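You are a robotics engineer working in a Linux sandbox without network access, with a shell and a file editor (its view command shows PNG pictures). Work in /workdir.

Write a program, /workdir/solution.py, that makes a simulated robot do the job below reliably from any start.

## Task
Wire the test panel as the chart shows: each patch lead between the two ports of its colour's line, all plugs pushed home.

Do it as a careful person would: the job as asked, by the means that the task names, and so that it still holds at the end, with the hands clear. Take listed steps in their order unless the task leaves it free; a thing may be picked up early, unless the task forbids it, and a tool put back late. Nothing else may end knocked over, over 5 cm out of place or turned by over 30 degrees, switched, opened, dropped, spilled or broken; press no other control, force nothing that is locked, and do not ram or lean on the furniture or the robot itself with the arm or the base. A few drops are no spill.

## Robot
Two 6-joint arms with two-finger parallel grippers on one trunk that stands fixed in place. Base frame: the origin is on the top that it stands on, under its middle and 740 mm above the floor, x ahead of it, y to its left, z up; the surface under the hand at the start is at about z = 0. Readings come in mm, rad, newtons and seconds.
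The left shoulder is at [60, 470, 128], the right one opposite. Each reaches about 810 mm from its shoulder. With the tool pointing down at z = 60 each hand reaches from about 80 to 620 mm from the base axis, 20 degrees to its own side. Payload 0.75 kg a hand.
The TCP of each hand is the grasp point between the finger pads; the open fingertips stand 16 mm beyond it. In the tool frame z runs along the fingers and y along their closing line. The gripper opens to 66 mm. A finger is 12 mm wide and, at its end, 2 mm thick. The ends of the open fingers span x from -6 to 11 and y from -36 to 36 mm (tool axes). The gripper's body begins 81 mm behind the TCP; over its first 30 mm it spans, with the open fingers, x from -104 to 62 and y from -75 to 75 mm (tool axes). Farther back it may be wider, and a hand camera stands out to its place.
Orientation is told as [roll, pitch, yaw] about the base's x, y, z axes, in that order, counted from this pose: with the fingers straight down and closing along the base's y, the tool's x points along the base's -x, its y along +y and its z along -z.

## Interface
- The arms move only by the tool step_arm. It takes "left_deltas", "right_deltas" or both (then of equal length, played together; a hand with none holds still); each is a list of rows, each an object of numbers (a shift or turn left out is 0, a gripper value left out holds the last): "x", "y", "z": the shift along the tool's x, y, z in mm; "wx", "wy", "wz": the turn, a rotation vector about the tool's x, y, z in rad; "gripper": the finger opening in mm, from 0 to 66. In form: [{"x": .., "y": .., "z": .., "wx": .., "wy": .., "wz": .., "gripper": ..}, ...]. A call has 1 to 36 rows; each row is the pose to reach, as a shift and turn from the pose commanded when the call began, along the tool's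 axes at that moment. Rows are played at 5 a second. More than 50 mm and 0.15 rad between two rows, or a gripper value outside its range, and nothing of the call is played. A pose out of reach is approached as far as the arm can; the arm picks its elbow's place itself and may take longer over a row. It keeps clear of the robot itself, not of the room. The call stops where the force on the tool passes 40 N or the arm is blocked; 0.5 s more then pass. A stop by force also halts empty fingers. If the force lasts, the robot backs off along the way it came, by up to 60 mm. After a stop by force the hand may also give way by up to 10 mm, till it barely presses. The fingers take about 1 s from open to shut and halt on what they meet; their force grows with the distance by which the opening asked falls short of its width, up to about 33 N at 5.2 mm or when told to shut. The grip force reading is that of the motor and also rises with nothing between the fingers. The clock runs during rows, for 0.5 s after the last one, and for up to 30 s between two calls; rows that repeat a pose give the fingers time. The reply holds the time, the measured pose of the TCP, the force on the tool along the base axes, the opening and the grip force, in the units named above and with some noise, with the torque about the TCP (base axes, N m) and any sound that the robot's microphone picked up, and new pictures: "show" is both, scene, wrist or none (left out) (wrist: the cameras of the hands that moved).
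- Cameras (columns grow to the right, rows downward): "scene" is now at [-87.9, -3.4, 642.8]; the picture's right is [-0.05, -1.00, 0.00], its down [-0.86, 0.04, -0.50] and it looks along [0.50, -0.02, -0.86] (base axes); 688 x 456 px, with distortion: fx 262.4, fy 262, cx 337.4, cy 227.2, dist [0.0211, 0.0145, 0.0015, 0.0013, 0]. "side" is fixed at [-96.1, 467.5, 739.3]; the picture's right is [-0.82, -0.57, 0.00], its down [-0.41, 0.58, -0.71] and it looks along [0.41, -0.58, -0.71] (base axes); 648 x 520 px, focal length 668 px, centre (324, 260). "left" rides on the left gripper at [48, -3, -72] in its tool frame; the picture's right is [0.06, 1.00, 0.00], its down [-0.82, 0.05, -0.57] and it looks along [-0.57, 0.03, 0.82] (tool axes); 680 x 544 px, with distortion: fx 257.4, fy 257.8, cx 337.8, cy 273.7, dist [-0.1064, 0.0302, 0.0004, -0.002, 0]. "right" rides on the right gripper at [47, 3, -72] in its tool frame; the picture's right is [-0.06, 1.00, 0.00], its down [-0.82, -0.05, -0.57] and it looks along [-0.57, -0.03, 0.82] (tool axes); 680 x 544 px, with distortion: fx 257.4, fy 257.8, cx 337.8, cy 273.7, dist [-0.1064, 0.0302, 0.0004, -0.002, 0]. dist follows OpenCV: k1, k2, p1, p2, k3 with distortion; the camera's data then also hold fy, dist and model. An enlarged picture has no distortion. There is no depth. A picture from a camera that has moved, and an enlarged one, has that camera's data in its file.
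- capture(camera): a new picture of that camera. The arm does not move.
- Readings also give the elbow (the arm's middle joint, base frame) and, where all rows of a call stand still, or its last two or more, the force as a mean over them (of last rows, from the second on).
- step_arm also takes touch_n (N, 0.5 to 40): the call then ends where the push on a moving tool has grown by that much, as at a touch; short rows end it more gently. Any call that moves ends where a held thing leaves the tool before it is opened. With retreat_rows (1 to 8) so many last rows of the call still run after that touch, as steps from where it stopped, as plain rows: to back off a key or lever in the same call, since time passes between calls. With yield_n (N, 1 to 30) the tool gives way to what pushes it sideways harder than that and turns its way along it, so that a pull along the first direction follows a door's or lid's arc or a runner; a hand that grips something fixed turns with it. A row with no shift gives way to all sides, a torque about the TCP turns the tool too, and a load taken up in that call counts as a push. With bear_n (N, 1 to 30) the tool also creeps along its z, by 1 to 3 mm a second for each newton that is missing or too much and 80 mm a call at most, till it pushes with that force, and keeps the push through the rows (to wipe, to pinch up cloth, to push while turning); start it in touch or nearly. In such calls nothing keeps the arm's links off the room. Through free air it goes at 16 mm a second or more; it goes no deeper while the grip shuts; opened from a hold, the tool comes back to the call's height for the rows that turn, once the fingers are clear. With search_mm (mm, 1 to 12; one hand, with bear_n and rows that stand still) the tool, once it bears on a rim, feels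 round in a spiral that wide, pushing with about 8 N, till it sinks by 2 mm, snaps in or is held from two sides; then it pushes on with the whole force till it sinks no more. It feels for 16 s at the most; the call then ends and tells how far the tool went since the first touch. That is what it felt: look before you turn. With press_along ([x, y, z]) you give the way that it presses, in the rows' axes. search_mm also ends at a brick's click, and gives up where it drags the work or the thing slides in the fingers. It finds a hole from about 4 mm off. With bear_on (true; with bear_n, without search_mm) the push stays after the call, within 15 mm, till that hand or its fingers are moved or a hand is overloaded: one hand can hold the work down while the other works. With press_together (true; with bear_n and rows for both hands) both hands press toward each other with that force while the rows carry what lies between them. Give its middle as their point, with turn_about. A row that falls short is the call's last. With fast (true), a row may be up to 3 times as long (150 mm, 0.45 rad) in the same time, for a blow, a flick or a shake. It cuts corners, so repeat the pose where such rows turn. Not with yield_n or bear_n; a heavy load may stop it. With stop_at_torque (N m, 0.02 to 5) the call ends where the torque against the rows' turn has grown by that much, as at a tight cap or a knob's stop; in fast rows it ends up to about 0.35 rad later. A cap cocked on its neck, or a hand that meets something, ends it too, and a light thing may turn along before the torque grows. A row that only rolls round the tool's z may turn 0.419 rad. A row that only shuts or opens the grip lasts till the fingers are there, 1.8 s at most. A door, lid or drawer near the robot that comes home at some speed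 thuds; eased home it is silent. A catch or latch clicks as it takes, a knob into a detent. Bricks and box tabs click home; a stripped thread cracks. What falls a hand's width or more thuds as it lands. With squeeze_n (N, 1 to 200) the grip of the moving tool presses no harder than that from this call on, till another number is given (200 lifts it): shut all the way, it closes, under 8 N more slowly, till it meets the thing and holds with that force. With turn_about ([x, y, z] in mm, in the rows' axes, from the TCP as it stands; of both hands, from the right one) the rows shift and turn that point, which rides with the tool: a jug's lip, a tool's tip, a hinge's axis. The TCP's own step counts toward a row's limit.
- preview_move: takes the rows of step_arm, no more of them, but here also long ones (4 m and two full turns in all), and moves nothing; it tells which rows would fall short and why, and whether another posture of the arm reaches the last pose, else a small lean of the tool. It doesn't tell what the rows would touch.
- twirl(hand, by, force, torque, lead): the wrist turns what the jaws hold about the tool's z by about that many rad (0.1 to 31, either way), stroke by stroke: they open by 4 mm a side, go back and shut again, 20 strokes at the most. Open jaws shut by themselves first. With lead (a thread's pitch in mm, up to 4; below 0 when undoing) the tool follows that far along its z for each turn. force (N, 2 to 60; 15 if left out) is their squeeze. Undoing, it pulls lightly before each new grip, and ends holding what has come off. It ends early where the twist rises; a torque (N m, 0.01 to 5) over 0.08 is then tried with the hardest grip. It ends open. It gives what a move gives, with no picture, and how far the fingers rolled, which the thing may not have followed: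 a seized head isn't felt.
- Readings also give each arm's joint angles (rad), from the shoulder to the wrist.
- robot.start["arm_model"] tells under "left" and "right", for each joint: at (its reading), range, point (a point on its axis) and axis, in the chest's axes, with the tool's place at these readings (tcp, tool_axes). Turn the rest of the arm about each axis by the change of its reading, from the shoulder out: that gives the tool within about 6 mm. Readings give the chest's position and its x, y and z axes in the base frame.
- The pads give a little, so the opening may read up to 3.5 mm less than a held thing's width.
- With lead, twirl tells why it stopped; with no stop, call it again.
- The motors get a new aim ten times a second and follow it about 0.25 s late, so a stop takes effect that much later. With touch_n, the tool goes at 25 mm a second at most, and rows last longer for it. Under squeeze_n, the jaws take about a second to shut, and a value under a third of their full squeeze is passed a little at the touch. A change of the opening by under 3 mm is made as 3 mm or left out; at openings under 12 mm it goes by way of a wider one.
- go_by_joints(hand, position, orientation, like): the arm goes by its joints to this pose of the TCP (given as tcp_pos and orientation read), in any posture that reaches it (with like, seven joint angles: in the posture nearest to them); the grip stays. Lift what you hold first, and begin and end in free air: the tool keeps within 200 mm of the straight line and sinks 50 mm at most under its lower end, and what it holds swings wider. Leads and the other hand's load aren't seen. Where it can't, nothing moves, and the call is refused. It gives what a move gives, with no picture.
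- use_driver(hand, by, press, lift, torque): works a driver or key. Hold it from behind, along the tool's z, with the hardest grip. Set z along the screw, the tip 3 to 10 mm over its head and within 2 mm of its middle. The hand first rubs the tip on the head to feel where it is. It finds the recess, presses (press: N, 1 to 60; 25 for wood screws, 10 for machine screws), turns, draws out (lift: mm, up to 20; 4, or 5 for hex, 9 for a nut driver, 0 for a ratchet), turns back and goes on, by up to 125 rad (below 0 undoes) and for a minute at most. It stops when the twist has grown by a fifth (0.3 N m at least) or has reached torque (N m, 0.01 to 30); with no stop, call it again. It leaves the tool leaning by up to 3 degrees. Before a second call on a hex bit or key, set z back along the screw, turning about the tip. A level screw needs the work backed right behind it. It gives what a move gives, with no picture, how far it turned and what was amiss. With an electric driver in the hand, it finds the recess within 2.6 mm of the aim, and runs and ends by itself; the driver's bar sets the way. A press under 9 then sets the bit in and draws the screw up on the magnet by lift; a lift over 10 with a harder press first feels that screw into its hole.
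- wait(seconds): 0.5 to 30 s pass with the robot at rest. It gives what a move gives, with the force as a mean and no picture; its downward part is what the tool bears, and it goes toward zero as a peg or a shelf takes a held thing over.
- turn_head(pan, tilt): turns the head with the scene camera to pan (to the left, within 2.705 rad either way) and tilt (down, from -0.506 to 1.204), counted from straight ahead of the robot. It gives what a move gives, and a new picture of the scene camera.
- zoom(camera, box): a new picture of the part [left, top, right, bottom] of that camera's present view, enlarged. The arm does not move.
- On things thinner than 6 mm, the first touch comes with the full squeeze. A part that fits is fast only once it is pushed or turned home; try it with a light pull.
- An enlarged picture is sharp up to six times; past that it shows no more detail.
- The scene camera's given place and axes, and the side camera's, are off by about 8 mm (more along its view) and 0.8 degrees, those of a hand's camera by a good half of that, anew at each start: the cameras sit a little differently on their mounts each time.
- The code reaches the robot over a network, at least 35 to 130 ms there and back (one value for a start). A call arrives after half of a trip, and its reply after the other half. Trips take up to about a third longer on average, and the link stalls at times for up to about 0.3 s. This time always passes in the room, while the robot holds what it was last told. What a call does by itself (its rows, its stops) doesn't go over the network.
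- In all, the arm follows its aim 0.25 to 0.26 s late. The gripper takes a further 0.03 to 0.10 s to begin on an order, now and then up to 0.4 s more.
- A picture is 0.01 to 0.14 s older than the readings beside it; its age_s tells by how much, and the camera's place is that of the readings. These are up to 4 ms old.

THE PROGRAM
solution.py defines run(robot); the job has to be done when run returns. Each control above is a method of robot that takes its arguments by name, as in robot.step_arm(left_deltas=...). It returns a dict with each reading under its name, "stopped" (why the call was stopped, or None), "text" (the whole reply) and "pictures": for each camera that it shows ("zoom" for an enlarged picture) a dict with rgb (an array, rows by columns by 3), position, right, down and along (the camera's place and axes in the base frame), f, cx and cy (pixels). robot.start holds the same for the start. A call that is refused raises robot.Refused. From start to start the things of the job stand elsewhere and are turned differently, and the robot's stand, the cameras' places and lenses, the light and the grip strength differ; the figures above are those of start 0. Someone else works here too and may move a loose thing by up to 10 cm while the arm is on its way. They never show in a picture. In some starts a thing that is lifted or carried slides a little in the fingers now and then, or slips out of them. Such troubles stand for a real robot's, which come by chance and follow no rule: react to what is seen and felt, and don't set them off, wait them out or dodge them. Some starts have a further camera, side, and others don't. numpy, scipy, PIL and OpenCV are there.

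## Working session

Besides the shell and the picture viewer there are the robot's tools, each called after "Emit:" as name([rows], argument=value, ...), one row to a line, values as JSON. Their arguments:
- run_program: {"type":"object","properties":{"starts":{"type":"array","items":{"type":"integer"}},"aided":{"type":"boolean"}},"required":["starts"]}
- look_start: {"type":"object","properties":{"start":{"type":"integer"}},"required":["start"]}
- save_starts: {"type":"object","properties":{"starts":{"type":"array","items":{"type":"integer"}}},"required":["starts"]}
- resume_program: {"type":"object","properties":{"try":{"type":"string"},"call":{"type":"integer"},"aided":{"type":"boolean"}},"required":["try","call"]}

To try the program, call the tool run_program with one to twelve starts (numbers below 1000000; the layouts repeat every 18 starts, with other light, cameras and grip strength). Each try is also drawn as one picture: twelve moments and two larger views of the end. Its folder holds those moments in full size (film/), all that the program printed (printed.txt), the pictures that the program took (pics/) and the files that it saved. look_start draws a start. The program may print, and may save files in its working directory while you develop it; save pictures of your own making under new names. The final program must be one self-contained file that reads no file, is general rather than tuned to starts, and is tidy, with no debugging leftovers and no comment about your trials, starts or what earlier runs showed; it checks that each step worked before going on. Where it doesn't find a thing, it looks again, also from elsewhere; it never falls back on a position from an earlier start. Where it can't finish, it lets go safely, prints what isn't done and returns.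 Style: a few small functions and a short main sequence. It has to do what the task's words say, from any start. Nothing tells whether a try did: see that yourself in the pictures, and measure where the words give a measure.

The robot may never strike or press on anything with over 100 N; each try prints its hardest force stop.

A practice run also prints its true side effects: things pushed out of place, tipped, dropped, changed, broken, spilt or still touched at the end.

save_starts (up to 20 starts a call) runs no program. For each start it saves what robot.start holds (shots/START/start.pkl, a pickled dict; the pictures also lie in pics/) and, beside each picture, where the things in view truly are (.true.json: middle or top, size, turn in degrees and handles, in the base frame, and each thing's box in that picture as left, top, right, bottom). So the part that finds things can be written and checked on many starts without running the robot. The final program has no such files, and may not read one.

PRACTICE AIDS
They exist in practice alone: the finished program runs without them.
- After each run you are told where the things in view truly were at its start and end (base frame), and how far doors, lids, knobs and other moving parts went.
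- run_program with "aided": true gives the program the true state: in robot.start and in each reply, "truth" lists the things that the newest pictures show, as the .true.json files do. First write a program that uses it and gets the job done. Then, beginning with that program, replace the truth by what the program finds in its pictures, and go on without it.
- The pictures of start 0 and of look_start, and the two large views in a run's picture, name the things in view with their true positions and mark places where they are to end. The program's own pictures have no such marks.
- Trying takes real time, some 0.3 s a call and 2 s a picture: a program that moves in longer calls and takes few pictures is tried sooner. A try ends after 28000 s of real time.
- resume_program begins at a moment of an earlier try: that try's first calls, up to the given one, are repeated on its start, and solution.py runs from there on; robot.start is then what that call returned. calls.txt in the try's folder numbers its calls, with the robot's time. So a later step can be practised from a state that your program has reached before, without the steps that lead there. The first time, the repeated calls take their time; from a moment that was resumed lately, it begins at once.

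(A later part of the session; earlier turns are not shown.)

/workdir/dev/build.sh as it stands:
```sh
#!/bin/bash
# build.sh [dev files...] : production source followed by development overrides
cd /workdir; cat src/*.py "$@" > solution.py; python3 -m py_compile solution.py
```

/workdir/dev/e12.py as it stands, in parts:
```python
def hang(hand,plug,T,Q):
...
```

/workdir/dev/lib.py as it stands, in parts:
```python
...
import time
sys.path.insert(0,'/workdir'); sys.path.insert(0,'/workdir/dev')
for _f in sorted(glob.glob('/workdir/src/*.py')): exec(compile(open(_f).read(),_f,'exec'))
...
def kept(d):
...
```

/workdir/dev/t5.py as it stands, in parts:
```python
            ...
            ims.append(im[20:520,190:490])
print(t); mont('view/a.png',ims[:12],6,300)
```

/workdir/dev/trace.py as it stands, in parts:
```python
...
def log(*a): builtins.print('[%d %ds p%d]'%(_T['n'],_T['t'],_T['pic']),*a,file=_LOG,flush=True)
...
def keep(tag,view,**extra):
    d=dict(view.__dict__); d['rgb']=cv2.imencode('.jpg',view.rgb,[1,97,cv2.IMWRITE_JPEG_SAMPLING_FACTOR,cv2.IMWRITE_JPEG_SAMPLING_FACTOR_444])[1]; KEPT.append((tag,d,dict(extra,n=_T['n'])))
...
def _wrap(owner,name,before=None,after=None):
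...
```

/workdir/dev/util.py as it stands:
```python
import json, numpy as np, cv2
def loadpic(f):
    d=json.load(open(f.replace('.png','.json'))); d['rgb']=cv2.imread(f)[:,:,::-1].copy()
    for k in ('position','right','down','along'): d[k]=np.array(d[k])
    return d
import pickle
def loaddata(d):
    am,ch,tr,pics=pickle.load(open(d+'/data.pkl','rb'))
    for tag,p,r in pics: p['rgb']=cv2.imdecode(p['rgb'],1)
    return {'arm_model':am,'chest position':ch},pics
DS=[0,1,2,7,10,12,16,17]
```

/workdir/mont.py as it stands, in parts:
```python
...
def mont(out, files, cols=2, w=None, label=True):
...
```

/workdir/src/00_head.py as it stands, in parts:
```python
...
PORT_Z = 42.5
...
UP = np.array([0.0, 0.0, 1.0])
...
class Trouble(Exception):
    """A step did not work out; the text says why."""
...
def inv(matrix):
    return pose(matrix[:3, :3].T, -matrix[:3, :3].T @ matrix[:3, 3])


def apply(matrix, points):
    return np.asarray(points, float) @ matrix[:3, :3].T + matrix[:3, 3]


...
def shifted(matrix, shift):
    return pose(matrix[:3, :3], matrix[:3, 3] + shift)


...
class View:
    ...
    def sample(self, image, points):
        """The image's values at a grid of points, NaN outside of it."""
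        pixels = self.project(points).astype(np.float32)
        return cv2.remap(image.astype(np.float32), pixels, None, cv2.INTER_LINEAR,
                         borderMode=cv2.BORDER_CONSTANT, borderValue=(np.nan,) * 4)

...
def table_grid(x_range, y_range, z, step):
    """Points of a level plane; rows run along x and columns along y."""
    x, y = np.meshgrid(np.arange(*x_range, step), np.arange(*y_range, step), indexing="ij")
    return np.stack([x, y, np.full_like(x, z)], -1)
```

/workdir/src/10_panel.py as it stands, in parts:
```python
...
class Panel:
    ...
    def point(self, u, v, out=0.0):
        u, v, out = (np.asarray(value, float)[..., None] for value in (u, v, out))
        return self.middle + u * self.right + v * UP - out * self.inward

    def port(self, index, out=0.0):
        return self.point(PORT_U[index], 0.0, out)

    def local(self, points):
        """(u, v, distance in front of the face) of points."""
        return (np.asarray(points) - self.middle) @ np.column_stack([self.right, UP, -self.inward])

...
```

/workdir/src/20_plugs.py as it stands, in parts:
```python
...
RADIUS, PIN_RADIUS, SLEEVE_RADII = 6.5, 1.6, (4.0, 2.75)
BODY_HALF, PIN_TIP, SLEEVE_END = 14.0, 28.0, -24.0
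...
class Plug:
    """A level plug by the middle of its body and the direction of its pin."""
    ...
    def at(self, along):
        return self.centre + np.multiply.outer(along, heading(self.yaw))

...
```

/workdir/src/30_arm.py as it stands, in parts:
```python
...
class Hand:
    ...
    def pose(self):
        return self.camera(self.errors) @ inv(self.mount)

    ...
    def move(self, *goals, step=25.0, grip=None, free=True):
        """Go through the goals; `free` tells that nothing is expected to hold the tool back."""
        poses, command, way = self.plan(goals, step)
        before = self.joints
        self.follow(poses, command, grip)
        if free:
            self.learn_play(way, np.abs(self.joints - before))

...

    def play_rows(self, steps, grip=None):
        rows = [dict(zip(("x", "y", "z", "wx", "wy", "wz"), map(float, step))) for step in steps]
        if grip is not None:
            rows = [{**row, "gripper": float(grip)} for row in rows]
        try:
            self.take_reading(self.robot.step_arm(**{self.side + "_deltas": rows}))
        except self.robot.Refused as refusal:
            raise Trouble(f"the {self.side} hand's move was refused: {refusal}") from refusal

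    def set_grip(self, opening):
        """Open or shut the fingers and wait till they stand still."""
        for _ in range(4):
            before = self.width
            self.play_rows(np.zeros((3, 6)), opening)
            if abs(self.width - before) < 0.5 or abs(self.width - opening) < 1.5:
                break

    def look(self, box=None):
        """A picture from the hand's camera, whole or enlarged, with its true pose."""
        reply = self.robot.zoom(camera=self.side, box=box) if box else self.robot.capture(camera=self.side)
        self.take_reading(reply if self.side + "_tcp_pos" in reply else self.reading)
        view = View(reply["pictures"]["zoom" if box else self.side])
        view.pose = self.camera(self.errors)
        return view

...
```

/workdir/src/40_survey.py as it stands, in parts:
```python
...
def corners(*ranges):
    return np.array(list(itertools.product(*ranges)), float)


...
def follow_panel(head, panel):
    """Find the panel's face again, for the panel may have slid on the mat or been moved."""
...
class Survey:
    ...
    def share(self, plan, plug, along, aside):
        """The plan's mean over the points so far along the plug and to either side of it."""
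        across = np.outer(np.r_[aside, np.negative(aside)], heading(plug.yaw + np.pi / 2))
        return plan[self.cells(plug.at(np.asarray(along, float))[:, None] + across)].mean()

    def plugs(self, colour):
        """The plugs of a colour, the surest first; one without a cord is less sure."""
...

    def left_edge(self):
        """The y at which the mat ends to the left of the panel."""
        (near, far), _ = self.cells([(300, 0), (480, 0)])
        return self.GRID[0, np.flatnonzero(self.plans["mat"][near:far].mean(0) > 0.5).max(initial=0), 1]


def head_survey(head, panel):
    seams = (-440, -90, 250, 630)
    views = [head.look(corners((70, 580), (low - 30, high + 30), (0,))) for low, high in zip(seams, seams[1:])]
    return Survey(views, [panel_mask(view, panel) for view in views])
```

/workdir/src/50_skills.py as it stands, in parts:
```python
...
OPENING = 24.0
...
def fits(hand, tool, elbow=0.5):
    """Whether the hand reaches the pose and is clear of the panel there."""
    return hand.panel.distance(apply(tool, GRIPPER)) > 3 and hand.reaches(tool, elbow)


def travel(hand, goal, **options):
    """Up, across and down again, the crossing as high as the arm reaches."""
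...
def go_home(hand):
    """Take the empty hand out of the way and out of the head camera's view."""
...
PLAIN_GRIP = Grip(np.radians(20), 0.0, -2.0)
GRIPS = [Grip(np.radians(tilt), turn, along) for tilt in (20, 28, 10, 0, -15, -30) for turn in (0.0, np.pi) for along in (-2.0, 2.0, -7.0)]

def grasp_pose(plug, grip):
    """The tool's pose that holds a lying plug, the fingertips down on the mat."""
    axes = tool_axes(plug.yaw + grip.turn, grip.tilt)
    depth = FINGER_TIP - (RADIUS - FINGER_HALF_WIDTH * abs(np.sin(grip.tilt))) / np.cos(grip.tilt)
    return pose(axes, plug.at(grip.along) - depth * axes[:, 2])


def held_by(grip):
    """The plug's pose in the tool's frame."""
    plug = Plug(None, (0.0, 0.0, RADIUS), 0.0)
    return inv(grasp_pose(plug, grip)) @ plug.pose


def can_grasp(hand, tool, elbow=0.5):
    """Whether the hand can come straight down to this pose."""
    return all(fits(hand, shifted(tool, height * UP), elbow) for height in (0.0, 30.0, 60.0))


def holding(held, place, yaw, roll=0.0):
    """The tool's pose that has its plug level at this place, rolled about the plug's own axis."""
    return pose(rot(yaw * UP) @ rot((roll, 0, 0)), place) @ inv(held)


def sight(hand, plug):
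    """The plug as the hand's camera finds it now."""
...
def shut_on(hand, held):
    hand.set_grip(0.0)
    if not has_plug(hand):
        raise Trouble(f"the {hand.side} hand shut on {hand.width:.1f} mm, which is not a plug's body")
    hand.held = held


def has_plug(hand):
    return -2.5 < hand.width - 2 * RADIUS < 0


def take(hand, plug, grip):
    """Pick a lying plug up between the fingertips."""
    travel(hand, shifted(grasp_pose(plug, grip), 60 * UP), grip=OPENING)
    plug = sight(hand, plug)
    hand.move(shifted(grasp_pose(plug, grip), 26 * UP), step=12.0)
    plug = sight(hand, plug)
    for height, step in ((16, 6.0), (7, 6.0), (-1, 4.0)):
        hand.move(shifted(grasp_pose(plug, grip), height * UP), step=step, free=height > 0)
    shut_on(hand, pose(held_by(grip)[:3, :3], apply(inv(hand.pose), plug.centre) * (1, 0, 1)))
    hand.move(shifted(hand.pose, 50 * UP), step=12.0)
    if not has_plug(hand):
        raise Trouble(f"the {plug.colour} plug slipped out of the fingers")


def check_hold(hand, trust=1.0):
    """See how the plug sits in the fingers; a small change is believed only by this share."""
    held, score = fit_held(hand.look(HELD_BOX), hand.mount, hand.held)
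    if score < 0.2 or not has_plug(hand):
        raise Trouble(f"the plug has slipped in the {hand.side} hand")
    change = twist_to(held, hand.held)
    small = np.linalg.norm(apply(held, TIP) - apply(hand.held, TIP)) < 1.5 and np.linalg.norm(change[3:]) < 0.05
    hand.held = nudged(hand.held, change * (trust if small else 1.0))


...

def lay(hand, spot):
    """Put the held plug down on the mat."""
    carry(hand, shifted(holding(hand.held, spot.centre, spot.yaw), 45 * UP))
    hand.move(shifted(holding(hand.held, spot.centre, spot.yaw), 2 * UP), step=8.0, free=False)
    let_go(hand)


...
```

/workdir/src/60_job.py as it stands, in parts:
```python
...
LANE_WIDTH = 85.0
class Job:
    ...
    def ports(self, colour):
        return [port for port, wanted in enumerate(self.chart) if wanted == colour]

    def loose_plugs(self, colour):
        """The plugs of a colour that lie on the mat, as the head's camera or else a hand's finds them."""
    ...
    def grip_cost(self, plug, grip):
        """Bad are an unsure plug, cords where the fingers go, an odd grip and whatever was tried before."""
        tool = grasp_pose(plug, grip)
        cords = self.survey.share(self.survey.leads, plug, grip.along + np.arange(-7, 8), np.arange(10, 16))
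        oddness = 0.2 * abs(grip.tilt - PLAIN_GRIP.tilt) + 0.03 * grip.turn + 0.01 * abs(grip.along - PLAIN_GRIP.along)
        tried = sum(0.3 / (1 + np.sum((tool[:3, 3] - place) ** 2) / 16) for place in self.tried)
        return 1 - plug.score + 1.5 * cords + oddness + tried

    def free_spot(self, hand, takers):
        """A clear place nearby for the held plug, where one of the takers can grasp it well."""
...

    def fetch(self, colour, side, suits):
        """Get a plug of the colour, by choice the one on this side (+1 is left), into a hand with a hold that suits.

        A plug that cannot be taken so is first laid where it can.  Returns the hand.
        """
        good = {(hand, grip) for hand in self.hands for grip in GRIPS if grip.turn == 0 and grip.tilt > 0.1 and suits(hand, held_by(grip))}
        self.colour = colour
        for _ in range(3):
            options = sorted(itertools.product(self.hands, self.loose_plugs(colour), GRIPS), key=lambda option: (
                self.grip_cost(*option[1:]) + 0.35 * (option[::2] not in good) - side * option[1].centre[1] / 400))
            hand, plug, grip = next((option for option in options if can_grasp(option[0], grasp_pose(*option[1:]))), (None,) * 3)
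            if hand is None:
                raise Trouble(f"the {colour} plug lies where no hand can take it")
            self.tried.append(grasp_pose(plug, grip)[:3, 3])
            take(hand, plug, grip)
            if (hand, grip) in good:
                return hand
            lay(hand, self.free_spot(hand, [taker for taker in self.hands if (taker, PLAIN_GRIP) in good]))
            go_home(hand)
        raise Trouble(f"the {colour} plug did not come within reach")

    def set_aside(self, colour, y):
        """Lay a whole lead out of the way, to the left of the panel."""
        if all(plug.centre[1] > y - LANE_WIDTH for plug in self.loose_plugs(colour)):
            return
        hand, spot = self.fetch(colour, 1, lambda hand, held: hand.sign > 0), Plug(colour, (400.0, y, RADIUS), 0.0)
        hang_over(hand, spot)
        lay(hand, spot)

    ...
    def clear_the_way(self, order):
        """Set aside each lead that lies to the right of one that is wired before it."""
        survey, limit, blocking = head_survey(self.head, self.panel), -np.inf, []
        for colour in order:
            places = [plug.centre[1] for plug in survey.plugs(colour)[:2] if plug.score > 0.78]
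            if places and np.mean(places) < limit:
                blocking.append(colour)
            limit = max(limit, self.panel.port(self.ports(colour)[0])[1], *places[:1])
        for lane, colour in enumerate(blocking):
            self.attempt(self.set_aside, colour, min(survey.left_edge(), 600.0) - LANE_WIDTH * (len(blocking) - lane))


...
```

```bash
cd /workdir && python3 - <<'EOF'
def sub(f,a,b,n=1):
    s=open(f).read(); assert a in s,(f,a); open(f,'w').write(s.replace(a,b,n))
f='src/60_job.py'
sub(f,'''        """Set aside each lead that lies to the right of one that is wired before it."""''','''        """Set aside each lead that lies where the cord of an earlier one is going to hang."""''')
sub(f,'''            places = [plug.centre[1] for plug in survey.plugs(colour)[:2] if plug.score > 0.78]
            if places and np.mean(places) < limit:
                blocking.append(colour)
            limit = max(limit, self.panel.port(self.ports(colour)[0])[1], *places[:1])
''','''            if any(plug.centre[1] < limit for plug in survey.plugs(colour)[:2] if plug.score > 0.78):
                blocking.append(colour)
            limit = max(limit, self.panel.port(self.ports(colour)[0])[1] + 25)
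''')
EOF
dev/build.sh dev/trace.py
```

```text
(no output)
```

Emit:
run_program(starts=[33,19])

```text
start 33: the program ran to its end; ended at 854 s after 687 calls; force stops 0; side effects: none; picture: runs/018_start33/film.png
truly, at the start (base frame, mm): red patch lead middle [208.0, -43.0, 3.0]; red panel plug middle [304.0, -18.0, 7.0], turned -89.0 degrees; red panel plug middle [305.0, -66.0, 7.0], turned -89.0 degrees; yellow patch lead middle [214.0, 220.0, 3.0]; yellow panel plug middle [309.0, 252.0, 7.0], turned -85.0 degrees; yellow panel plug middle [313.0, 204.0, 7.0], turned -85.0 degrees; green patch lead middle [193.0, 22.0, 3.0]; green panel plug middle [283.0, 63.0, 7.0], turned -79.0 degrees; green panel plug middle [292.0, 16.0, 7.0], turned -79.0 degrees; blue patch lead middle [232.0, -233.0, 3.0]; blue panel plug middle [331.0, -220.0, 7.0], turned -97.0 degrees; blue panel plug middle [325.0, -268.0, 7.0], turned -97.0 degrees; white patch lead middle [222.0, 141.0, 3.0]; white panel plug middle [320.0, 155.0, 7.0], turned -95.0 degrees; white panel plug middle [316.0, 108.0, 7.0], turned -95.0 degrees; black patch lead middle [195.0, -136.0, 3.0]
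truly, at the end (base frame, mm): red patch lead middle [271.0, 125.0, 23.0]; red panel plug middle [346.0, 131.0, 10.0], turned -100.0 degrees; red panel plug middle [374.0, 130.0, 42.0], turned -88.0 degrees; yellow patch lead middle [289.0, 14.0, 22.0]; yellow panel plug middle [376.0, 86.0, 42.0], turned -88.0 degrees; yellow panel plug middle [381.0, -50.0, 42.0], turned -88.0 degrees; green patch lead middle [302.0, -188.0, 27.0]; green panel plug middle [382.0, -94.0, 42.0], turned -88.0 degrees; green panel plug middle [389.0, -273.0, 42.0], turned -88.0 degrees; blue patch lead middle [293.0, -212.0, 20.0]; blue panel plug middle [385.0, -184.0, 42.0], turned -88.0 degrees; blue panel plug middle [387.0, -230.0, 42.0], turned -88.0 degrees; white patch lead middle [293.0, -76.0, 22.0]; white panel plug middle [379.0, -4.0, 42.0], turned -88.0 degrees; white panel plug middle [384.0, -140.0, 42.0], turned -88.0 degrees; black patch lead middle [292.0, 130.0, 40.0]
wire: the red plug lies where no hand can take it
wire: the red plug lies where no hand can take it
wire: the red plug lies where no hand can take it
wire: the red plug lies where no hand can take it
wire: the red plug lies where no hand can take it
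Not done: port 2 (red)

start 19: the program ran to its end; ended at 869 s after 695 calls; force stops 0; side effects: none; picture: runs/018_start19/film.png
truly, at the start (base frame, mm): red patch lead middle [300.0, -46.0, 3.0]; red panel plug middle [397.0, -24.0, 7.0], turned -91.0 degrees; red panel plug middle [396.0, -72.0, 7.0], turned -91.0 degrees; yellow patch lead middle [216.0, 210.0, 3.0]; yellow panel plug middle [314.0, 227.0, 7.0], turned -94.0 degrees; yellow panel plug middle [310.0, 179.0, 7.0], turned -94.0 degrees; green patch lead middle [267.0, 19.0, 3.0]; green panel plug middle [359.0, 55.0, 7.0], turned -82.0 degrees; green panel plug middle [366.0, 8.0, 7.0], turned -82.0 degrees; blue patch lead middle [218.0, -245.0, 3.0]; blue panel plug middle [309.0, -205.0, 7.0], turned -80.0 degrees; blue panel plug middle [317.0, -252.0, 7.0], turned -80.0 degrees; white patch lead middle [272.0, 122.0, 3.0]; white panel plug middle [369.0, 141.0, 7.0], turned -93.0 degrees; white panel plug middle [367.0, 93.0, 7.0], turned -93.0 degrees; black patch lead middle [222.0, -70.0, 4.0]
truly, at the end (base frame, mm): red patch lead middle [346.0, 144.0, 54.0]; red panel plug middle [427.0, 189.0, 42.0], turned 91.0 degrees; red panel plug middle [428.0, 143.0, 42.0], turned -89.0 degrees; yellow patch lead middle [341.0, 26.0, 23.0]; yellow panel plug middle [429.0, 99.0, 42.0], turned -89.0 degrees; yellow panel plug middle [431.0, -37.0, 42.0], turned -89.0 degrees; green patch lead middle [348.0, -170.0, 38.0]; green panel plug middle [432.0, -81.0, 42.0], turned -89.0 degrees; green panel plug middle [435.0, -261.0, 42.0], turned -90.0 degrees; blue patch lead middle [347.0, -179.0, 31.0]; blue panel plug middle [433.0, -171.0, 42.0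], turned -89.0 degrees; blue panel plug middle [434.0, -217.0, 42.0], turned -89.0 degrees; white patch lead middle [341.0, -63.0, 30.0]; white panel plug middle [430.0, 9.0, 42.0], turned -89.0 degrees; white panel plug middle [433.0, -127.0, 42.0], turned -89.0 degrees; black patch lead middle [353.0, 150.0, 24.0]
All twelve plugs are home.
```

```bash
cd /workdir; tail -1 runs/018_start19/log.txt; grep -vE "sight|held|follow" runs/018_start19/log.txt | cut -c1-200 | head -90
```

```text
[695 868s p235] END real 672 cpu 51
[7 7s p5] panel [434.5  -4.5  42.5] 1.74628162028564
[8 7s p6] chart ['black', 'red', 'red', 'yellow', 'black', 'white', 'yellow', 'green', 'white', 'blue', 'blue', 'green']
[11 12s p8]     locate True 877 [-2.7 11.4  4.3  5.1 -1.2 -2.1]
[14 15s p10]     locate True 460 [-2.1  0.3 -1.5  0.3 -0.3 -0.1]
[17 18s p12]     locate True 729 [-2.3  0.   1.3  0.2  0.6 -0. ]
[24 24s p17] calibrated left [-7.7  1.   0.4] [-0.1 -0.5  0.4 -2.6  1.9 -3.3] [-2.5  0.3  0.1  0.1 -0.  -0.2]
[28 30s p19]     locate True 992 [-7.4  1.7  8.2  2.   1.1 -2.6]
[31 34s p21]     locate True 497 [ 0.9 -2.8 -1.1 -0.1  1.1  0.6]
[41 42s p28] calibrated right [3.6 4.6 0.3] [ 0.5 -0.7  0.1  1.   1.8  2.5] [-0.2 -2.2 -7.6 -0.1 -0.   0.3]
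[46 45s p32]   seen blue(311,-245,10|0.99) blue(302,-198,11|0.99)
[46 45s p32]   seen green(356,16,8|0.98) green(349,64,8|0.97)
[46 45s p32]   seen white(358,149,-2|0.96) white(356,101,-2|0.96)
[46 45s p32]   seen yellow(301,235,-3|0.98) yellow(298,187,-3|0.98)
[46 45s p32]   seen red(387,-63,-0|0.97) red(387,-15,-0|0.97)
[46 45s p32]   seen black(310,-45,-2|0.98) black(309,-93,-4|0.97) black(409,-399,135|0.75) black(324,-421,-78|0.72)
[47 45s p33] == ASIDE red 371.0
[50 45s p36]   seen red(387,-63,-0|0.97) red(387,-15,0|0.97)
[53 45s p39]   seen red(387,-63,0|0.97) red(387,-15,-0|0.97)
[53 45s p39]   take left red(387,-15,-0|0.97) [20.  0.] -2.0
[63 65s p41]    width 11.5 [-0.6  0.  13.3]
[69 85s p41]   lay left red(400,371,0|0.00)
[76 98s p42] == ASIDE black 456.0
[79 98s p45]   seen black(303,-36,-5|0.97) black(309,-94,-15|0.96) black(324,-421,-77|0.72) black(408,-399,212|0.67)
[82 98s p48]   seen black(309,-94,-15|0.96) black(303,-36,-5|0.96) black(323,-420,-76|0.72) black(408,-398,140|0.70)
[82 98s p48]   take left black(303,-36,-5|0.96) [20.  0.] -2.0
[92 116s p50]    width 11.5 [-1. -0. 13.]
[98 136s p50]   lay left black(400,456,0|0.00)
[105 148s p51] == WIRE 10 blue
[108 148s p54]   seen blue(303,-198,10|0.99) blue(311,-245,10|0.99)
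[108 148s p54]   take right blue(311,-245,10|0.99) [20.  0.] -2.0
[118 164s p56]    width 11.5 [-1.   0.  13.5]
[122 168s p58]   line up 10 0 (0, 0)
[134 177s p65]    tip [ 0.8 -0.   1.2]
[150 197s p65]    push True 0:0.2 0:-0.6 0:-1.2 3:-2.8 3:-4.1 3:-4.8 3:-5.2 6:-6.2 6:-8.0 6:-8.9 6:-9.2 9:-9.7 12:-12.3 12:-14.4* 12:-14.4 -2:-14.4 [ -0.6  -0.2 -14.4]
[154 203s p66] == WIRE 9 blue
[157 203s p69]   seen blue(359,-149,30|0.98)
[157 203s p69]   take right blue(359,-149,30|0.98) [20.  0.] -2.0
[167 219s p71]    width 11.5 [-0.3 -0.  13.1]
[171 225s p73]   line up 9 0 (0, 0)
[183 233s p80]    tip [0.6 0.  2.2]
[198 251s p80]    push True 0:0.6 0:-0.5 0:-1.4 0:-1.5 3:-3.3 3:-4.5 3:-5.0 6:-6.8 6:-8.3 6:-8.8 9:-9.3 12:-9.9 15:-14.2* 15:-14.3 -2:-14.4 [ -0.4  -0.4 -14.4]
[202 258s p81] == WIRE 11 green
[205 258s p84]   seen green(356,16,9|0.98) green(349,64,8|0.97)
[205 258s p84]   take right green(356,16,9|0.98) [20.  0.] -2.0
[215 275s p86]    width 11.5 [-2.2  0.  13.5]
[219 281s p88]   line up 11 0 (0, 0)
[231 290s p95]    tip [-0.  -0.1  2.2]
[246 308s p95]    push True 0:0.6 0:-1.3 0:-2.4 0:-2.9 3:-4.2 3:-5.8 3:-7.0 3:-7.4 6:-8.6 6:-9.4 6:-9.6 9:-9.8 12:-13.2* 12:-13.9 -2:-13.8 [ -0.2  -0.  -13.8]
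[250 314s p96] == WIRE 7 green
[253 314s p99]   seen green(312,-48,77|0.95)
[253 314s p99]   take right green(312,-48,77|0.95) [20.  0.] -2.0
[263 332s p101]    width 11.5 [-1.6  0.  13.5]
[267 339s p103]   line up 7 0 (0, 0)
[279 348s p110]    tip [-1.1  0.7  1.7]
[294 366s p110]    push True 0:-0.3 0:-1.1 0:-1.3 3:-3.6 3:-4.4 3:-4.6 6:-6.9 6:-8.3 6:-8.6 9:-9.5 9:-9.7 12:-10.2 15:-14.4* 15:-14.5 -2:-14.5 [ -0.1  -0.1 -14.5]
[298 373s p111] == WIRE 8 white
[301 373s p114]   seen white(358,149,-2|0.96) white(357,101,-2|0.95)
[301 373s p114]   take left white(357,101,-2|0.95) [20.  0.] -2.0
[311 390s p116]    width 11.5 [-0.4 -0.  12.8]
[311 390s p116]   lay left white(348,53,2|0.00)
[320 404s p119]   seen white(359,147,11|0.96) white(350,52,-4|0.92)
[320 404s p119]   take right white(350,52,-4|0.92) [20.  0.] -2.0
[330 421s p121]    width 11.5 [-1.7  0.  13.2]
[334 426s p123]   line up 8 0 (0, 0)
[346 435s p130]    tip [0.8 0.1 1.6]
[360 452s p130]    push True 0:0.2 0:-1.5 0:-2.2 3:-4.0 3:-4.6 6:-7.3 6:-8.3 6:-8.6 9:-9.1 12:-9.6 15:-13.0* 15:-14.0 15:-14.1 -2:-14.1 [ -0.5   0.4 -14.1]
[364 459s p131] == WIRE 5 white
[367 459s p134]   seen white(326,78,72|0.89)
[367 459s p134]   take left white(326,78,72|0.89) [20.  0.] -2.0
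[377 476s p136]    width 11.5 [-1.1 -0.  13.2]
[381 483s p138]   line up 5 0 (0, 0)
[393 491s p145]    tip [-0.3 -0.3  2.1]
[408 510s p145]    push True 0:0.5 0:-1.1 0:-2.4 0:-2.4 3:-4.1 3:-5.0 3:-5.3 6:-8.2 6:-9.0 6:-9.2 9:-10.0 9:-10.3 12:-14.6* 12:-14.7 -2:-14.3 [  0.   -0.1 -14.3]
[412 518s p146] == WIRE 6 yellow
[415 518s p149]   seen yellow(301,235,-3|0.99) yellow(298,187,-3|0.98)
[415 518s p149]   take left yellow(298,187,-3|0.98) [20.  0.] -2.0
[425 535s p151]    width 11.5 [-0.9  0.  12.9]
[429 540s p153]   line up 6 -10 (0, 0)
[441 549s p160]    tip [-0.7 -1.   2.8]
[453 564s p160]    push True 0:0.9 0:-1.0 0:-1.2 3:-1.5 6:-5.0 6:-7.8 6:-9.2 6:-9.6 9:-10.2 12:-14.9* 12:-14.9 -2:-14.6 [ -0.3  -0.3 -14.6]
[457 572s p161] == WIRE 3 yellow
[460 572s p164]   seen yellow(289,173,83|0.98)
[460 572s p164]   take left yellow(289,173,83|0.98) [20.  0.] -2.0
[470 590s p166]    width 11.5 [-1.2  0.  13.4]
[474 597s p168]   line up 3 0 (0, 0)
[486 606s p175]    tip [-1.2  0.1  2.9]
[501 624s p175]    push True 0:1.6 0:0.3 0:-1.3 0:-3.1 0:-3.5 3:-4.8 3:-5.3 6:-8.4 6:-9.5 6:-9.8 9:-10.6 9:-10.8 12:-14.2* 12:-14.8 -2:-14.8 [ -0.2  -0.5 -14.8]
[505 632s p176] == WIRE 2 red
[508 632s p179]   seen red(394,425,42|0.97) red(399,377,-16|0.92)
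[508 632s p179]   take left red(394,425,42|0.97) [20.  0.] -2.0
```

View /workdir/runs/018_start19/film.png

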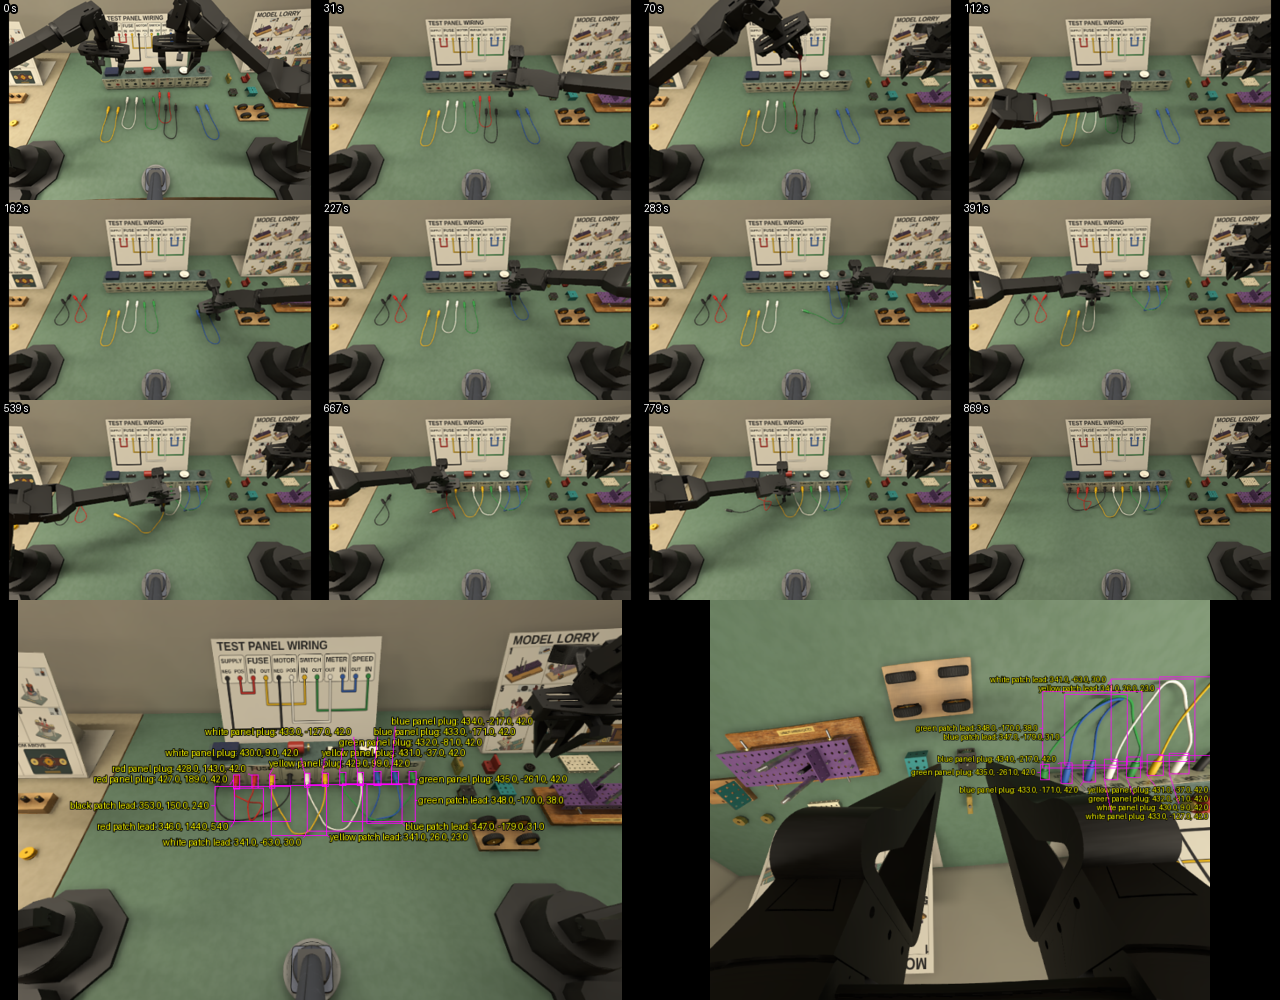

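```bash
cd /workdir && sed -n '/== WIRE 2 red/,$p' runs/018_start33/log.txt | cut -c1-170 | head -24;  sed -n '/== WIRE 2 red/,$p' runs/018_start19/log.txt | grep -vE "sight|follow" | cut -c1-170
cat >> dev/lib.py <<'EOF'
def plan_img(views,xr=(100,520),yr=(-440,620),s=1.0):
    import warnings; warnings.simplefilter('ignore')
    g=table_grid(xr,yr,RADIUS,1/s)
    im=np.nanmax([v.sample(v.rgb,g) for v in views],0); im=np.uint8(np.nan_to_num(im))[::-1,::-1,::-1].copy()
    for y in range(-400,700,100): cv2.putText(im,str(y),(int((yr[1]-y)*s)-10,im.shape[0]-5),0,.45,(0,255,255))
    for x in range(100,600,100): cv2.putText(im,str(x),(0,int((xr[1]-x)*s)+4),0,.45,(0,255,255))
    return im
def surveys(d):
    K=[(v,e) for t,v,e in kept(d) if t=='survey']
    return [([v for v,e in K[i:i+3]],K[i][1]) for i in range(0,len(K),3)]
EOF
cat > dev/sv.py <<'EOF'
import sys; sys.path.insert(0,'dev'); from lib import *
# sv.py ylo yhi dir:n,n,... (call numbers; nearest survey at or after)
yr=tuple(map(float,sys.argv[1:3])); ims=[]
for a in sys.argv[3:]:
    d,ns=a.split(':'); d=glob.glob('runs/'+d.replace('_','_start'))[0]; S=surveys(d)
    for n in ns.split(','):
        V,e=next(((V,e) for V,e in S if e['n']>=int(n)),S[-1]); im=plan_img(V,yr=yr); cv2.putText(im,'%s n=%d'%(d[5:],e['n']),(40,14),0,.5,(255,255,255)); ims.append(im)
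mont('view/a.png',ims,max(1,int(1500//ims[0].shape[1])))
EOF
grep -nE "== WIRE" runs/018_start33/log.txt | tail -12 | head -4
```

```text
[526 675s p181] == WIRE 2 red
[529 675s p184]   seen red(390,396,32|0.97) red(398,359,-8|0.95)
[529 675s p184]   take left red(390,396,32|0.97) [20.  0.] -2.0
[531 680s p185]     locate False 0 [0. 0. 0. 0. 0. 0.]
[531 680s p185]    sight red(390,396,32|0.96) moved 0.2
[533 682s p186]     locate False 0 [0. 0. 0. 0. 0. 0.]
[533 682s p186]    sight red(390,396,32|0.95) moved 0.6
[539 691s p186]    width 11.5 [-0.6 -0.  12.4]
[540 691s p187]    held [-0.5  0.1 11.4] pitch -20.3 score 0.49 tip moved [ 0.2  0.1 -0.8]
[543 698s p188]   line up 2 0 (0, 0)
[546 700s p190]    held [-0.4  0.1 11.1] pitch -20.7 score 0.47 tip moved [ 0.2  0.  -0.1]
[551 704s p193]    held [-1.   0.3 12.3] pitch -19.7 score 0.48 tip moved [-0.7  0.2  0.7]
[555 707s p195]    tip [-1.6  0.7  0.6]
[568 723s p195]    push True 0:0.2 3:-1.7 3:-2.9 3:-3.4 6:-6.8 6:-7.5 6:-7.8 9:-8.5 12:-9.1 15:-9.7 18:-13.8* 18:-13.8 -2:-13.8 [ -0.7   0.4 -13.8]
[572 731s p196] follow [397.1 -30.3] 1.94 268
[572 731s p196] == WIRE 1 red
[575 731s p199]   seen red(351,127,23|0.86)
[575 731s p199] PRINT wire: the red plug lies where no hand can take it
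[576 731s p200] follow [397.1 -30.3] 1.94 268
[576 731s p200] == WIRE 1 red
[579 731s p203]   seen red(351,127,23|0.86)
[579 731s p203] PRINT wire: the red plug lies where no hand can take it
[580 731s p204] follow [397.1 -30.3] 1.94 269
[580 731s p204] == WIRE 1 red
[505 632s p176] == WIRE 2 red
[508 632s p179]   seen red(394,425,42|0.97) red(399,377,-16|0.92)
[508 632s p179]   take left red(394,425,42|0.97) [20.  0.] -2.0
[510 638s p180]     locate False 0 [0. 0. 0. 0. 0. 0.]
[512 639s p181]     locate False 0 [0. 0. 0. 0. 0. 0.]
[518 649s p181]    width 11.5 [-2.4 -0.  13.2]
[519 649s p182]    held [-2.3  0.3 13.6] pitch -20.0 score 0.48 tip moved [0.1 0.3 0.4]
[522 655s p183]   line up 2 0 (0, 0)
[525 657s p185]    held [-2.1  0.3 13.4] pitch -20.0 score 0.49 tip moved [ 0.2  0.  -0.2]
[530 661s p188]    held [-2.5  0.4 14. ] pitch -19.3 score 0.48 tip moved [-0.4  0.1  0.2]
[534 664s p190]    tip [-0.3 -0.4  2.8]
[549 682s p190]    push True 0:0.6 0:-1.3 0:-2.6 0:-2.9 3:-4.9 3:-5.5 6:-7.9 6:-9.2 6:-9.4 9:-10.4 9:-10.6 12:-14.0* 12:-15.0 12:-14.9 -2:-14.9 [ -0.3  -0.5 -14.9]
[553 690s p191] == WIRE 1 red
[556 690s p194]   seen red(317,206,115|0.94)
[556 690s p194]   take left red(317,206,115|0.94) [20.  0.] -2.0
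[566 709s p196]    width 11.5 [-1.   0.  13.2]
[567 709s p197]    held [-1.5  0.3 13.8] pitch -19.0 score 0.52 tip moved [-0.7  0.3  0.1]
[570 718s p198]   line up 1 0 (0, 0)
[573 720s p200]    held [-1.4  0.3 13.5] pitch -19.3 score 0.46 tip moved [ 0.2  0.  -0.1]
[578 723s p203]    held [-1.6  0.3 13.9] pitch -18.8 score 0.50 tip moved [-0.2  0.   0.1]
[582 727s p205]    tip [ 0.  -0.9  2.3]
[595 743s p205]    push True 0:0.5 0:-1.1 0:-2.7 0:-3.4 3:-4.8 3:-5.1 6:-8.6 6:-9.5 6:-9.9 9:-10.6 12:-14.3* 12:-15.0 -2:-14.9 [  0.2  -0.5 -14.9]
[599 750s p206] == WIRE 4 black
[602 750s p209]   seen black(370,477,42|0.92) black(400,458,-8|0.92) black(408,-399,135|0.77) black(323,-420,-76|0.72)
[602 750s p209]   take left black(400,458,-8|0.92) [20.  0.] -2.0
[606 756s p211]     locate False 0 [0. 0. 0. 0. 0. 0.]
[612 765s p211]    width 11.5 [-0.3  0.  12.4]
[613 765s p212]    held [-0.6  0.5 11.4] pitch -27.0 score 0.45 tip moved [1.1 0.5 2.1]
[616 773s p213]   line up 4 0 (0, 0)
[619 775s p215]    held [ 0.3  0.3 10.2] pitch -27.3 score 0.46 tip moved [ 1.  -0.1 -1. ]
[624 778s p218]    held [-0.5  0.4 11.1] pitch -27.6 score 0.44 tip moved [-0.2  0.   0.5]
[628 782s p220]    tip [-1.9  0.4  1.8]
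[643 800s p220]    push True 0:0.5 0:-0.9 0:-1.4 3:-2.7 3:-4.0 3:-5.0 3:-5.4 6:-7.9 6:-9.1 6:-9.5 9:-10.0 12:-10.5 15:-14.5* 15:-14.7 -2:-14.7 [ -0.1  -0.2 -14.7]
[647 808s p221] == WIRE 0 black
[650 808s p224]   seen black(316,332,79|0.97) black(408,-399,134|0.75) black(324,-420,-77|0.72)
[650 808s p224]   take left black(316,332,79|0.97) [20.  0.] -2.0
[652 815s p225]     locate False 0 [0. 0. 0. 0. 0. 0.]
[654 816s p226]     locate False 0 [0. 0. 0. 0. 0. 0.]
[660 826s p226]    width 11.5 [-0.8  0.  12.7]
[661 826s p227]    held [-1.3  0.5 12.9] pitch -20.3 score 0.49 tip moved [-0.5  0.5  0.4]
[664 833s p228]   line up 0 0 (0, 0)
[666 835s p229]     locate True 116 [ 0.  -0.3 -0.2  0.1 -0.1  0.1]
[667 835s p230]    held [-1.3  0.4 13.2] pitch -20.3 score 0.48 tip moved [-0.  -0.1  0.3]
[671 838s p232]     locate True 103 [-0.  -0.1  0.2  0.1 -0.1  0. ]
[672 838s p233]    held [-1.2  0.3 12.8] pitch -20.7 score 0.50 tip moved [ 0.2 -0.1 -0.1]
[674 840s p234]     locate True 102 [-0.   0.1 -0.2  0.  -0.1 -0. ]
[676 842s p235]     locate True 103 [-0.  -0.2  0.1  0.1  0.  -0. ]
[676 842s p235]    tip [0.2 0.4 1.9]
[692 861s p235]    push True 0:0.6 0:-0.8 0:-1.9 0:-2.2 3:-3.9 3:-5.1 3:-6.9 3:-8.0 3:-8.5 6:-9.0 9:-9.7 12:-10.4 12:-12.8 12:-14.7* 12:-14.7 -2:-14.7 [ -0.2  -0.4 -14.7]
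[695 868s p235] PRINT All twelve plugs are home.
[695 868s p235] END real 672 cpu 51
111:[384 494s p136] == WIRE 5 white
124:[431 555s p151] == WIRE 6 yellow
137:[479 615s p166] == WIRE 3 yellow
150:[526 675s p181] == WIRE 2 red
```

```bash
cd /workdir && cat > dev/ed.py <<'EOF'
def sub(f,a,b,n=1):
    f='/workdir/src/'+f; s=open(f).read(); assert a in s,(f,a); open(f,'w').write(s.replace(a,b,n))
def between(f,a,b,new):
    f='/workdir/src/'+f; s=open(f).read(); i=s.index(a); j=s.index(b,i) if b else len(s); open(f,'w').write(s[:i]+new+s[j:])
EOF
python3 - <<'EOF'
import sys; sys.path.insert(0,'/workdir/dev'); from ed import *
f='50_skills.py'
sub(f,'for tilt in (20, 28, 10, 0, -15, -30)','for tilt in (20, 28, 10, 38, 0, -15, -30)')
between(f,'def can_grasp','def holding','''def backed(tool, distance):
    return shifted(tool, -distance * tool[:3, 2])


def can_grasp(hand, tool, elbow=0.5):
    """Whether the hand can come down to this pose along its fingers."""
    return all(fits(hand, backed(tool, distance), elbow) for distance in (0.0, 20.0, 40.0, 65.0))


''')
between(f,'def take(','def check_hold','''def descend(hand, tool):
    for distance, step in ((16, 6.0), (7, 6.0), (-1, 4.0)):
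        hand.move(backed(tool, distance), step=step, free=distance > 0)


def take(hand, plug, grip):
    """Pick a lying plug up between the fingertips."""
    travel(hand, backed(grasp_pose(plug, grip), 65), grip=OPENING)
    plug = sight(hand, plug)
    hand.move(backed(grasp_pose(plug, grip), 28), step=12.0)
    plug = sight(hand, plug)
    descend(hand, grasp_pose(plug, grip))
    shut_on(hand, pose(held_by(grip)[:3, :3], apply(inv(hand.pose), plug.centre) * (1, 0, 1)))
    body = plug.at(np.arange(SLEEVE_END, PIN_TIP + 1, 4.0))
    back = next((out * -hand.panel.inward for out in range(0, 60, 10) if hand.panel.distance(
        body + (PORT_Z - RADIUS) * UP - out * hand.panel.inward) > RADIUS + 2), -60 * hand.panel.inward)
    hand.move(shifted(hand.pose, back + 12 * UP), shifted(hand.pose, back + 50 * UP), step=12.0)
    if not has_plug(hand):
        raise Trouble(f"the {plug.colour} plug slipped out of the fingers")


def drag_cord(hand, tool, shift):
    """Pinch a cord so lightly that it would slide rather than tear or pull a plug, and shift it."""
    travel(hand, backed(tool, 65), grip=OPENING)
    descend(hand, tool)
    try:
        hand.set_grip(0.0, squeeze_n=6)
        hand.move(shifted(tool, 12 * UP), shifted(tool, shift + 12 * UP), step=8.0, free=False)
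    finally:
        hand.set_grip(OPENING, squeeze_n=200)


''')
f='30_arm.py'
sub(f,'def play_rows(self, steps, grip=None):','def play_rows(self, steps, grip=None, **options):')
sub(f,'''{self.side + "_deltas": rows}))''','''{self.side + "_deltas": rows}, **options))''')
sub(f,'def set_grip(self, opening):','def set_grip(self, opening, **options):')
sub(f,'self.play_rows(np.zeros((3, 6)), opening)','self.play_rows(np.zeros((3, 6)), opening, **options)')
f='40_survey.py'
sub(f,'''    def left_edge(self):''','''    def cord(self, plug):
        """The cord behind a plug, as short pieces that point towards it."""
        piece, turns = Plug(plug.colour, plug.at(SLEEVE_END + 5), plug.yaw), np.radians([0, -4, 4, -8, 8, -13, 13, -20, 20])
        for _ in range(30):
            ways = [Plug(plug.colour, piece.centre, piece.yaw + turn) for turn in turns]
            way = max(ways, key=lambda way: self.share(self.plans[plug.colour], way, -np.arange(3, 15), [0.5]))
            piece = Plug(plug.colour, way.at(-5.0), way.yaw)
            yield piece

    def left_edge(self):''')
f='60_job.py'
between(f,'    def fetch(','    def set_aside','''    def pull_free(self, plug):
        """Draw a plug that no hand can take into the open by its cord."""
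        u, _, out = self.panel.local(plug.centre)
        shift = self.panel.point(np.clip(u, -480, 250), RADIUS - PORT_Z, 120) - plug.centre
        for piece, hand, grip in itertools.product(self.survey.cord(plug), self.hands, GRIPS):
            tool = grasp_pose(piece, grip._replace(along=0.0))
            if self.grip_cost(piece, grip) < 1.3 and can_grasp(hand, tool) and fits(hand, shifted(tool, shift + 12 * UP)):
                self.tried.append(tool[:3, 3])
                drag_cord(hand, tool, shift)
                return go_home(hand)
        raise Trouble(f"the {plug.colour} plug lies where no hand can take it")

    def fetch(self, colour, side, suits):
        """Get a plug of the colour, by choice the one on this side (+1 is left), into a hand with a hold that suits.

        A plug that cannot be taken so is first laid where it can.  Returns the hand.
        """
        good = {(hand, grip) for hand in self.hands for grip in GRIPS if grip.turn == 0 and grip.tilt > 0.1 and suits(hand, held_by(grip))}
        self.colour = colour
        for _ in range(4):
            plugs = sorted(self.loose_plugs(colour), key=lambda plug: -side * plug.centre[1])
            options = sorted(itertools.product(self.hands, plugs, GRIPS), key=lambda option: (
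                self.grip_cost(*option[1:]) + 0.35 * (option[::2] not in good) + 0.3 * plugs.index(option[1])))
            hand, plug, grip = next((option for option in options if can_grasp(option[0], grasp_pose(*option[1:]))), (None,) * 3)
            if hand is None:
                self.pull_free(plugs[0])
                continue
            self.tried.append(grasp_pose(plug, grip)[:3, 3])
            take(hand, plug, grip)
            if (hand, grip) in good:
                return hand
            lay(hand, self.free_spot(hand, [taker for taker in self.hands if (taker, PLAIN_GRIP) in good]))
            go_home(hand)
        raise Trouble(f"the {colour} plug did not come within reach")

''')
sub(f,'''        if all(plug.centre[1] > y - LANE_WIDTH for plug in self.loose_plugs(colour)):
            return
''','')
sub(f,'''        lay(hand, spot)

    def wire''','''        lay(hand, spot)
        go_home(hand)
        if any(plug.centre[1] < self.panel.port(0)[1] for plug in self.loose_plugs(colour)):
            raise Trouble(f"the {colour} lead has not come along as a whole")

    def wire''')
EOF
cat >> dev/trace.py <<'EOF'
_wrap(G,'drag_cord',before=lambda h,t,s:log('  DRAG',h.side,t[:3,3],s))
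_J=[]
_wrap(Job,'__init__',before=lambda j,*a:_J.append(j))
def _final(r,s,*a):
    j=_J[0]; follow_panel(j.head,j.panel); p=j.panel
    for u in (-185,0,185): keep('final',j.head.look(p.point(*corners((u-110,u+110),(-40,40),(0,60)).T)),middle=p.middle,yaw=p.yaw,plugged=set(p.plugged))
    for v in head_survey(j.head,p).views: pass
_wrap(G,'wire_panel',after=_final)
EOF
dev/build.sh dev/trace.py
```

```text
(no output)
```

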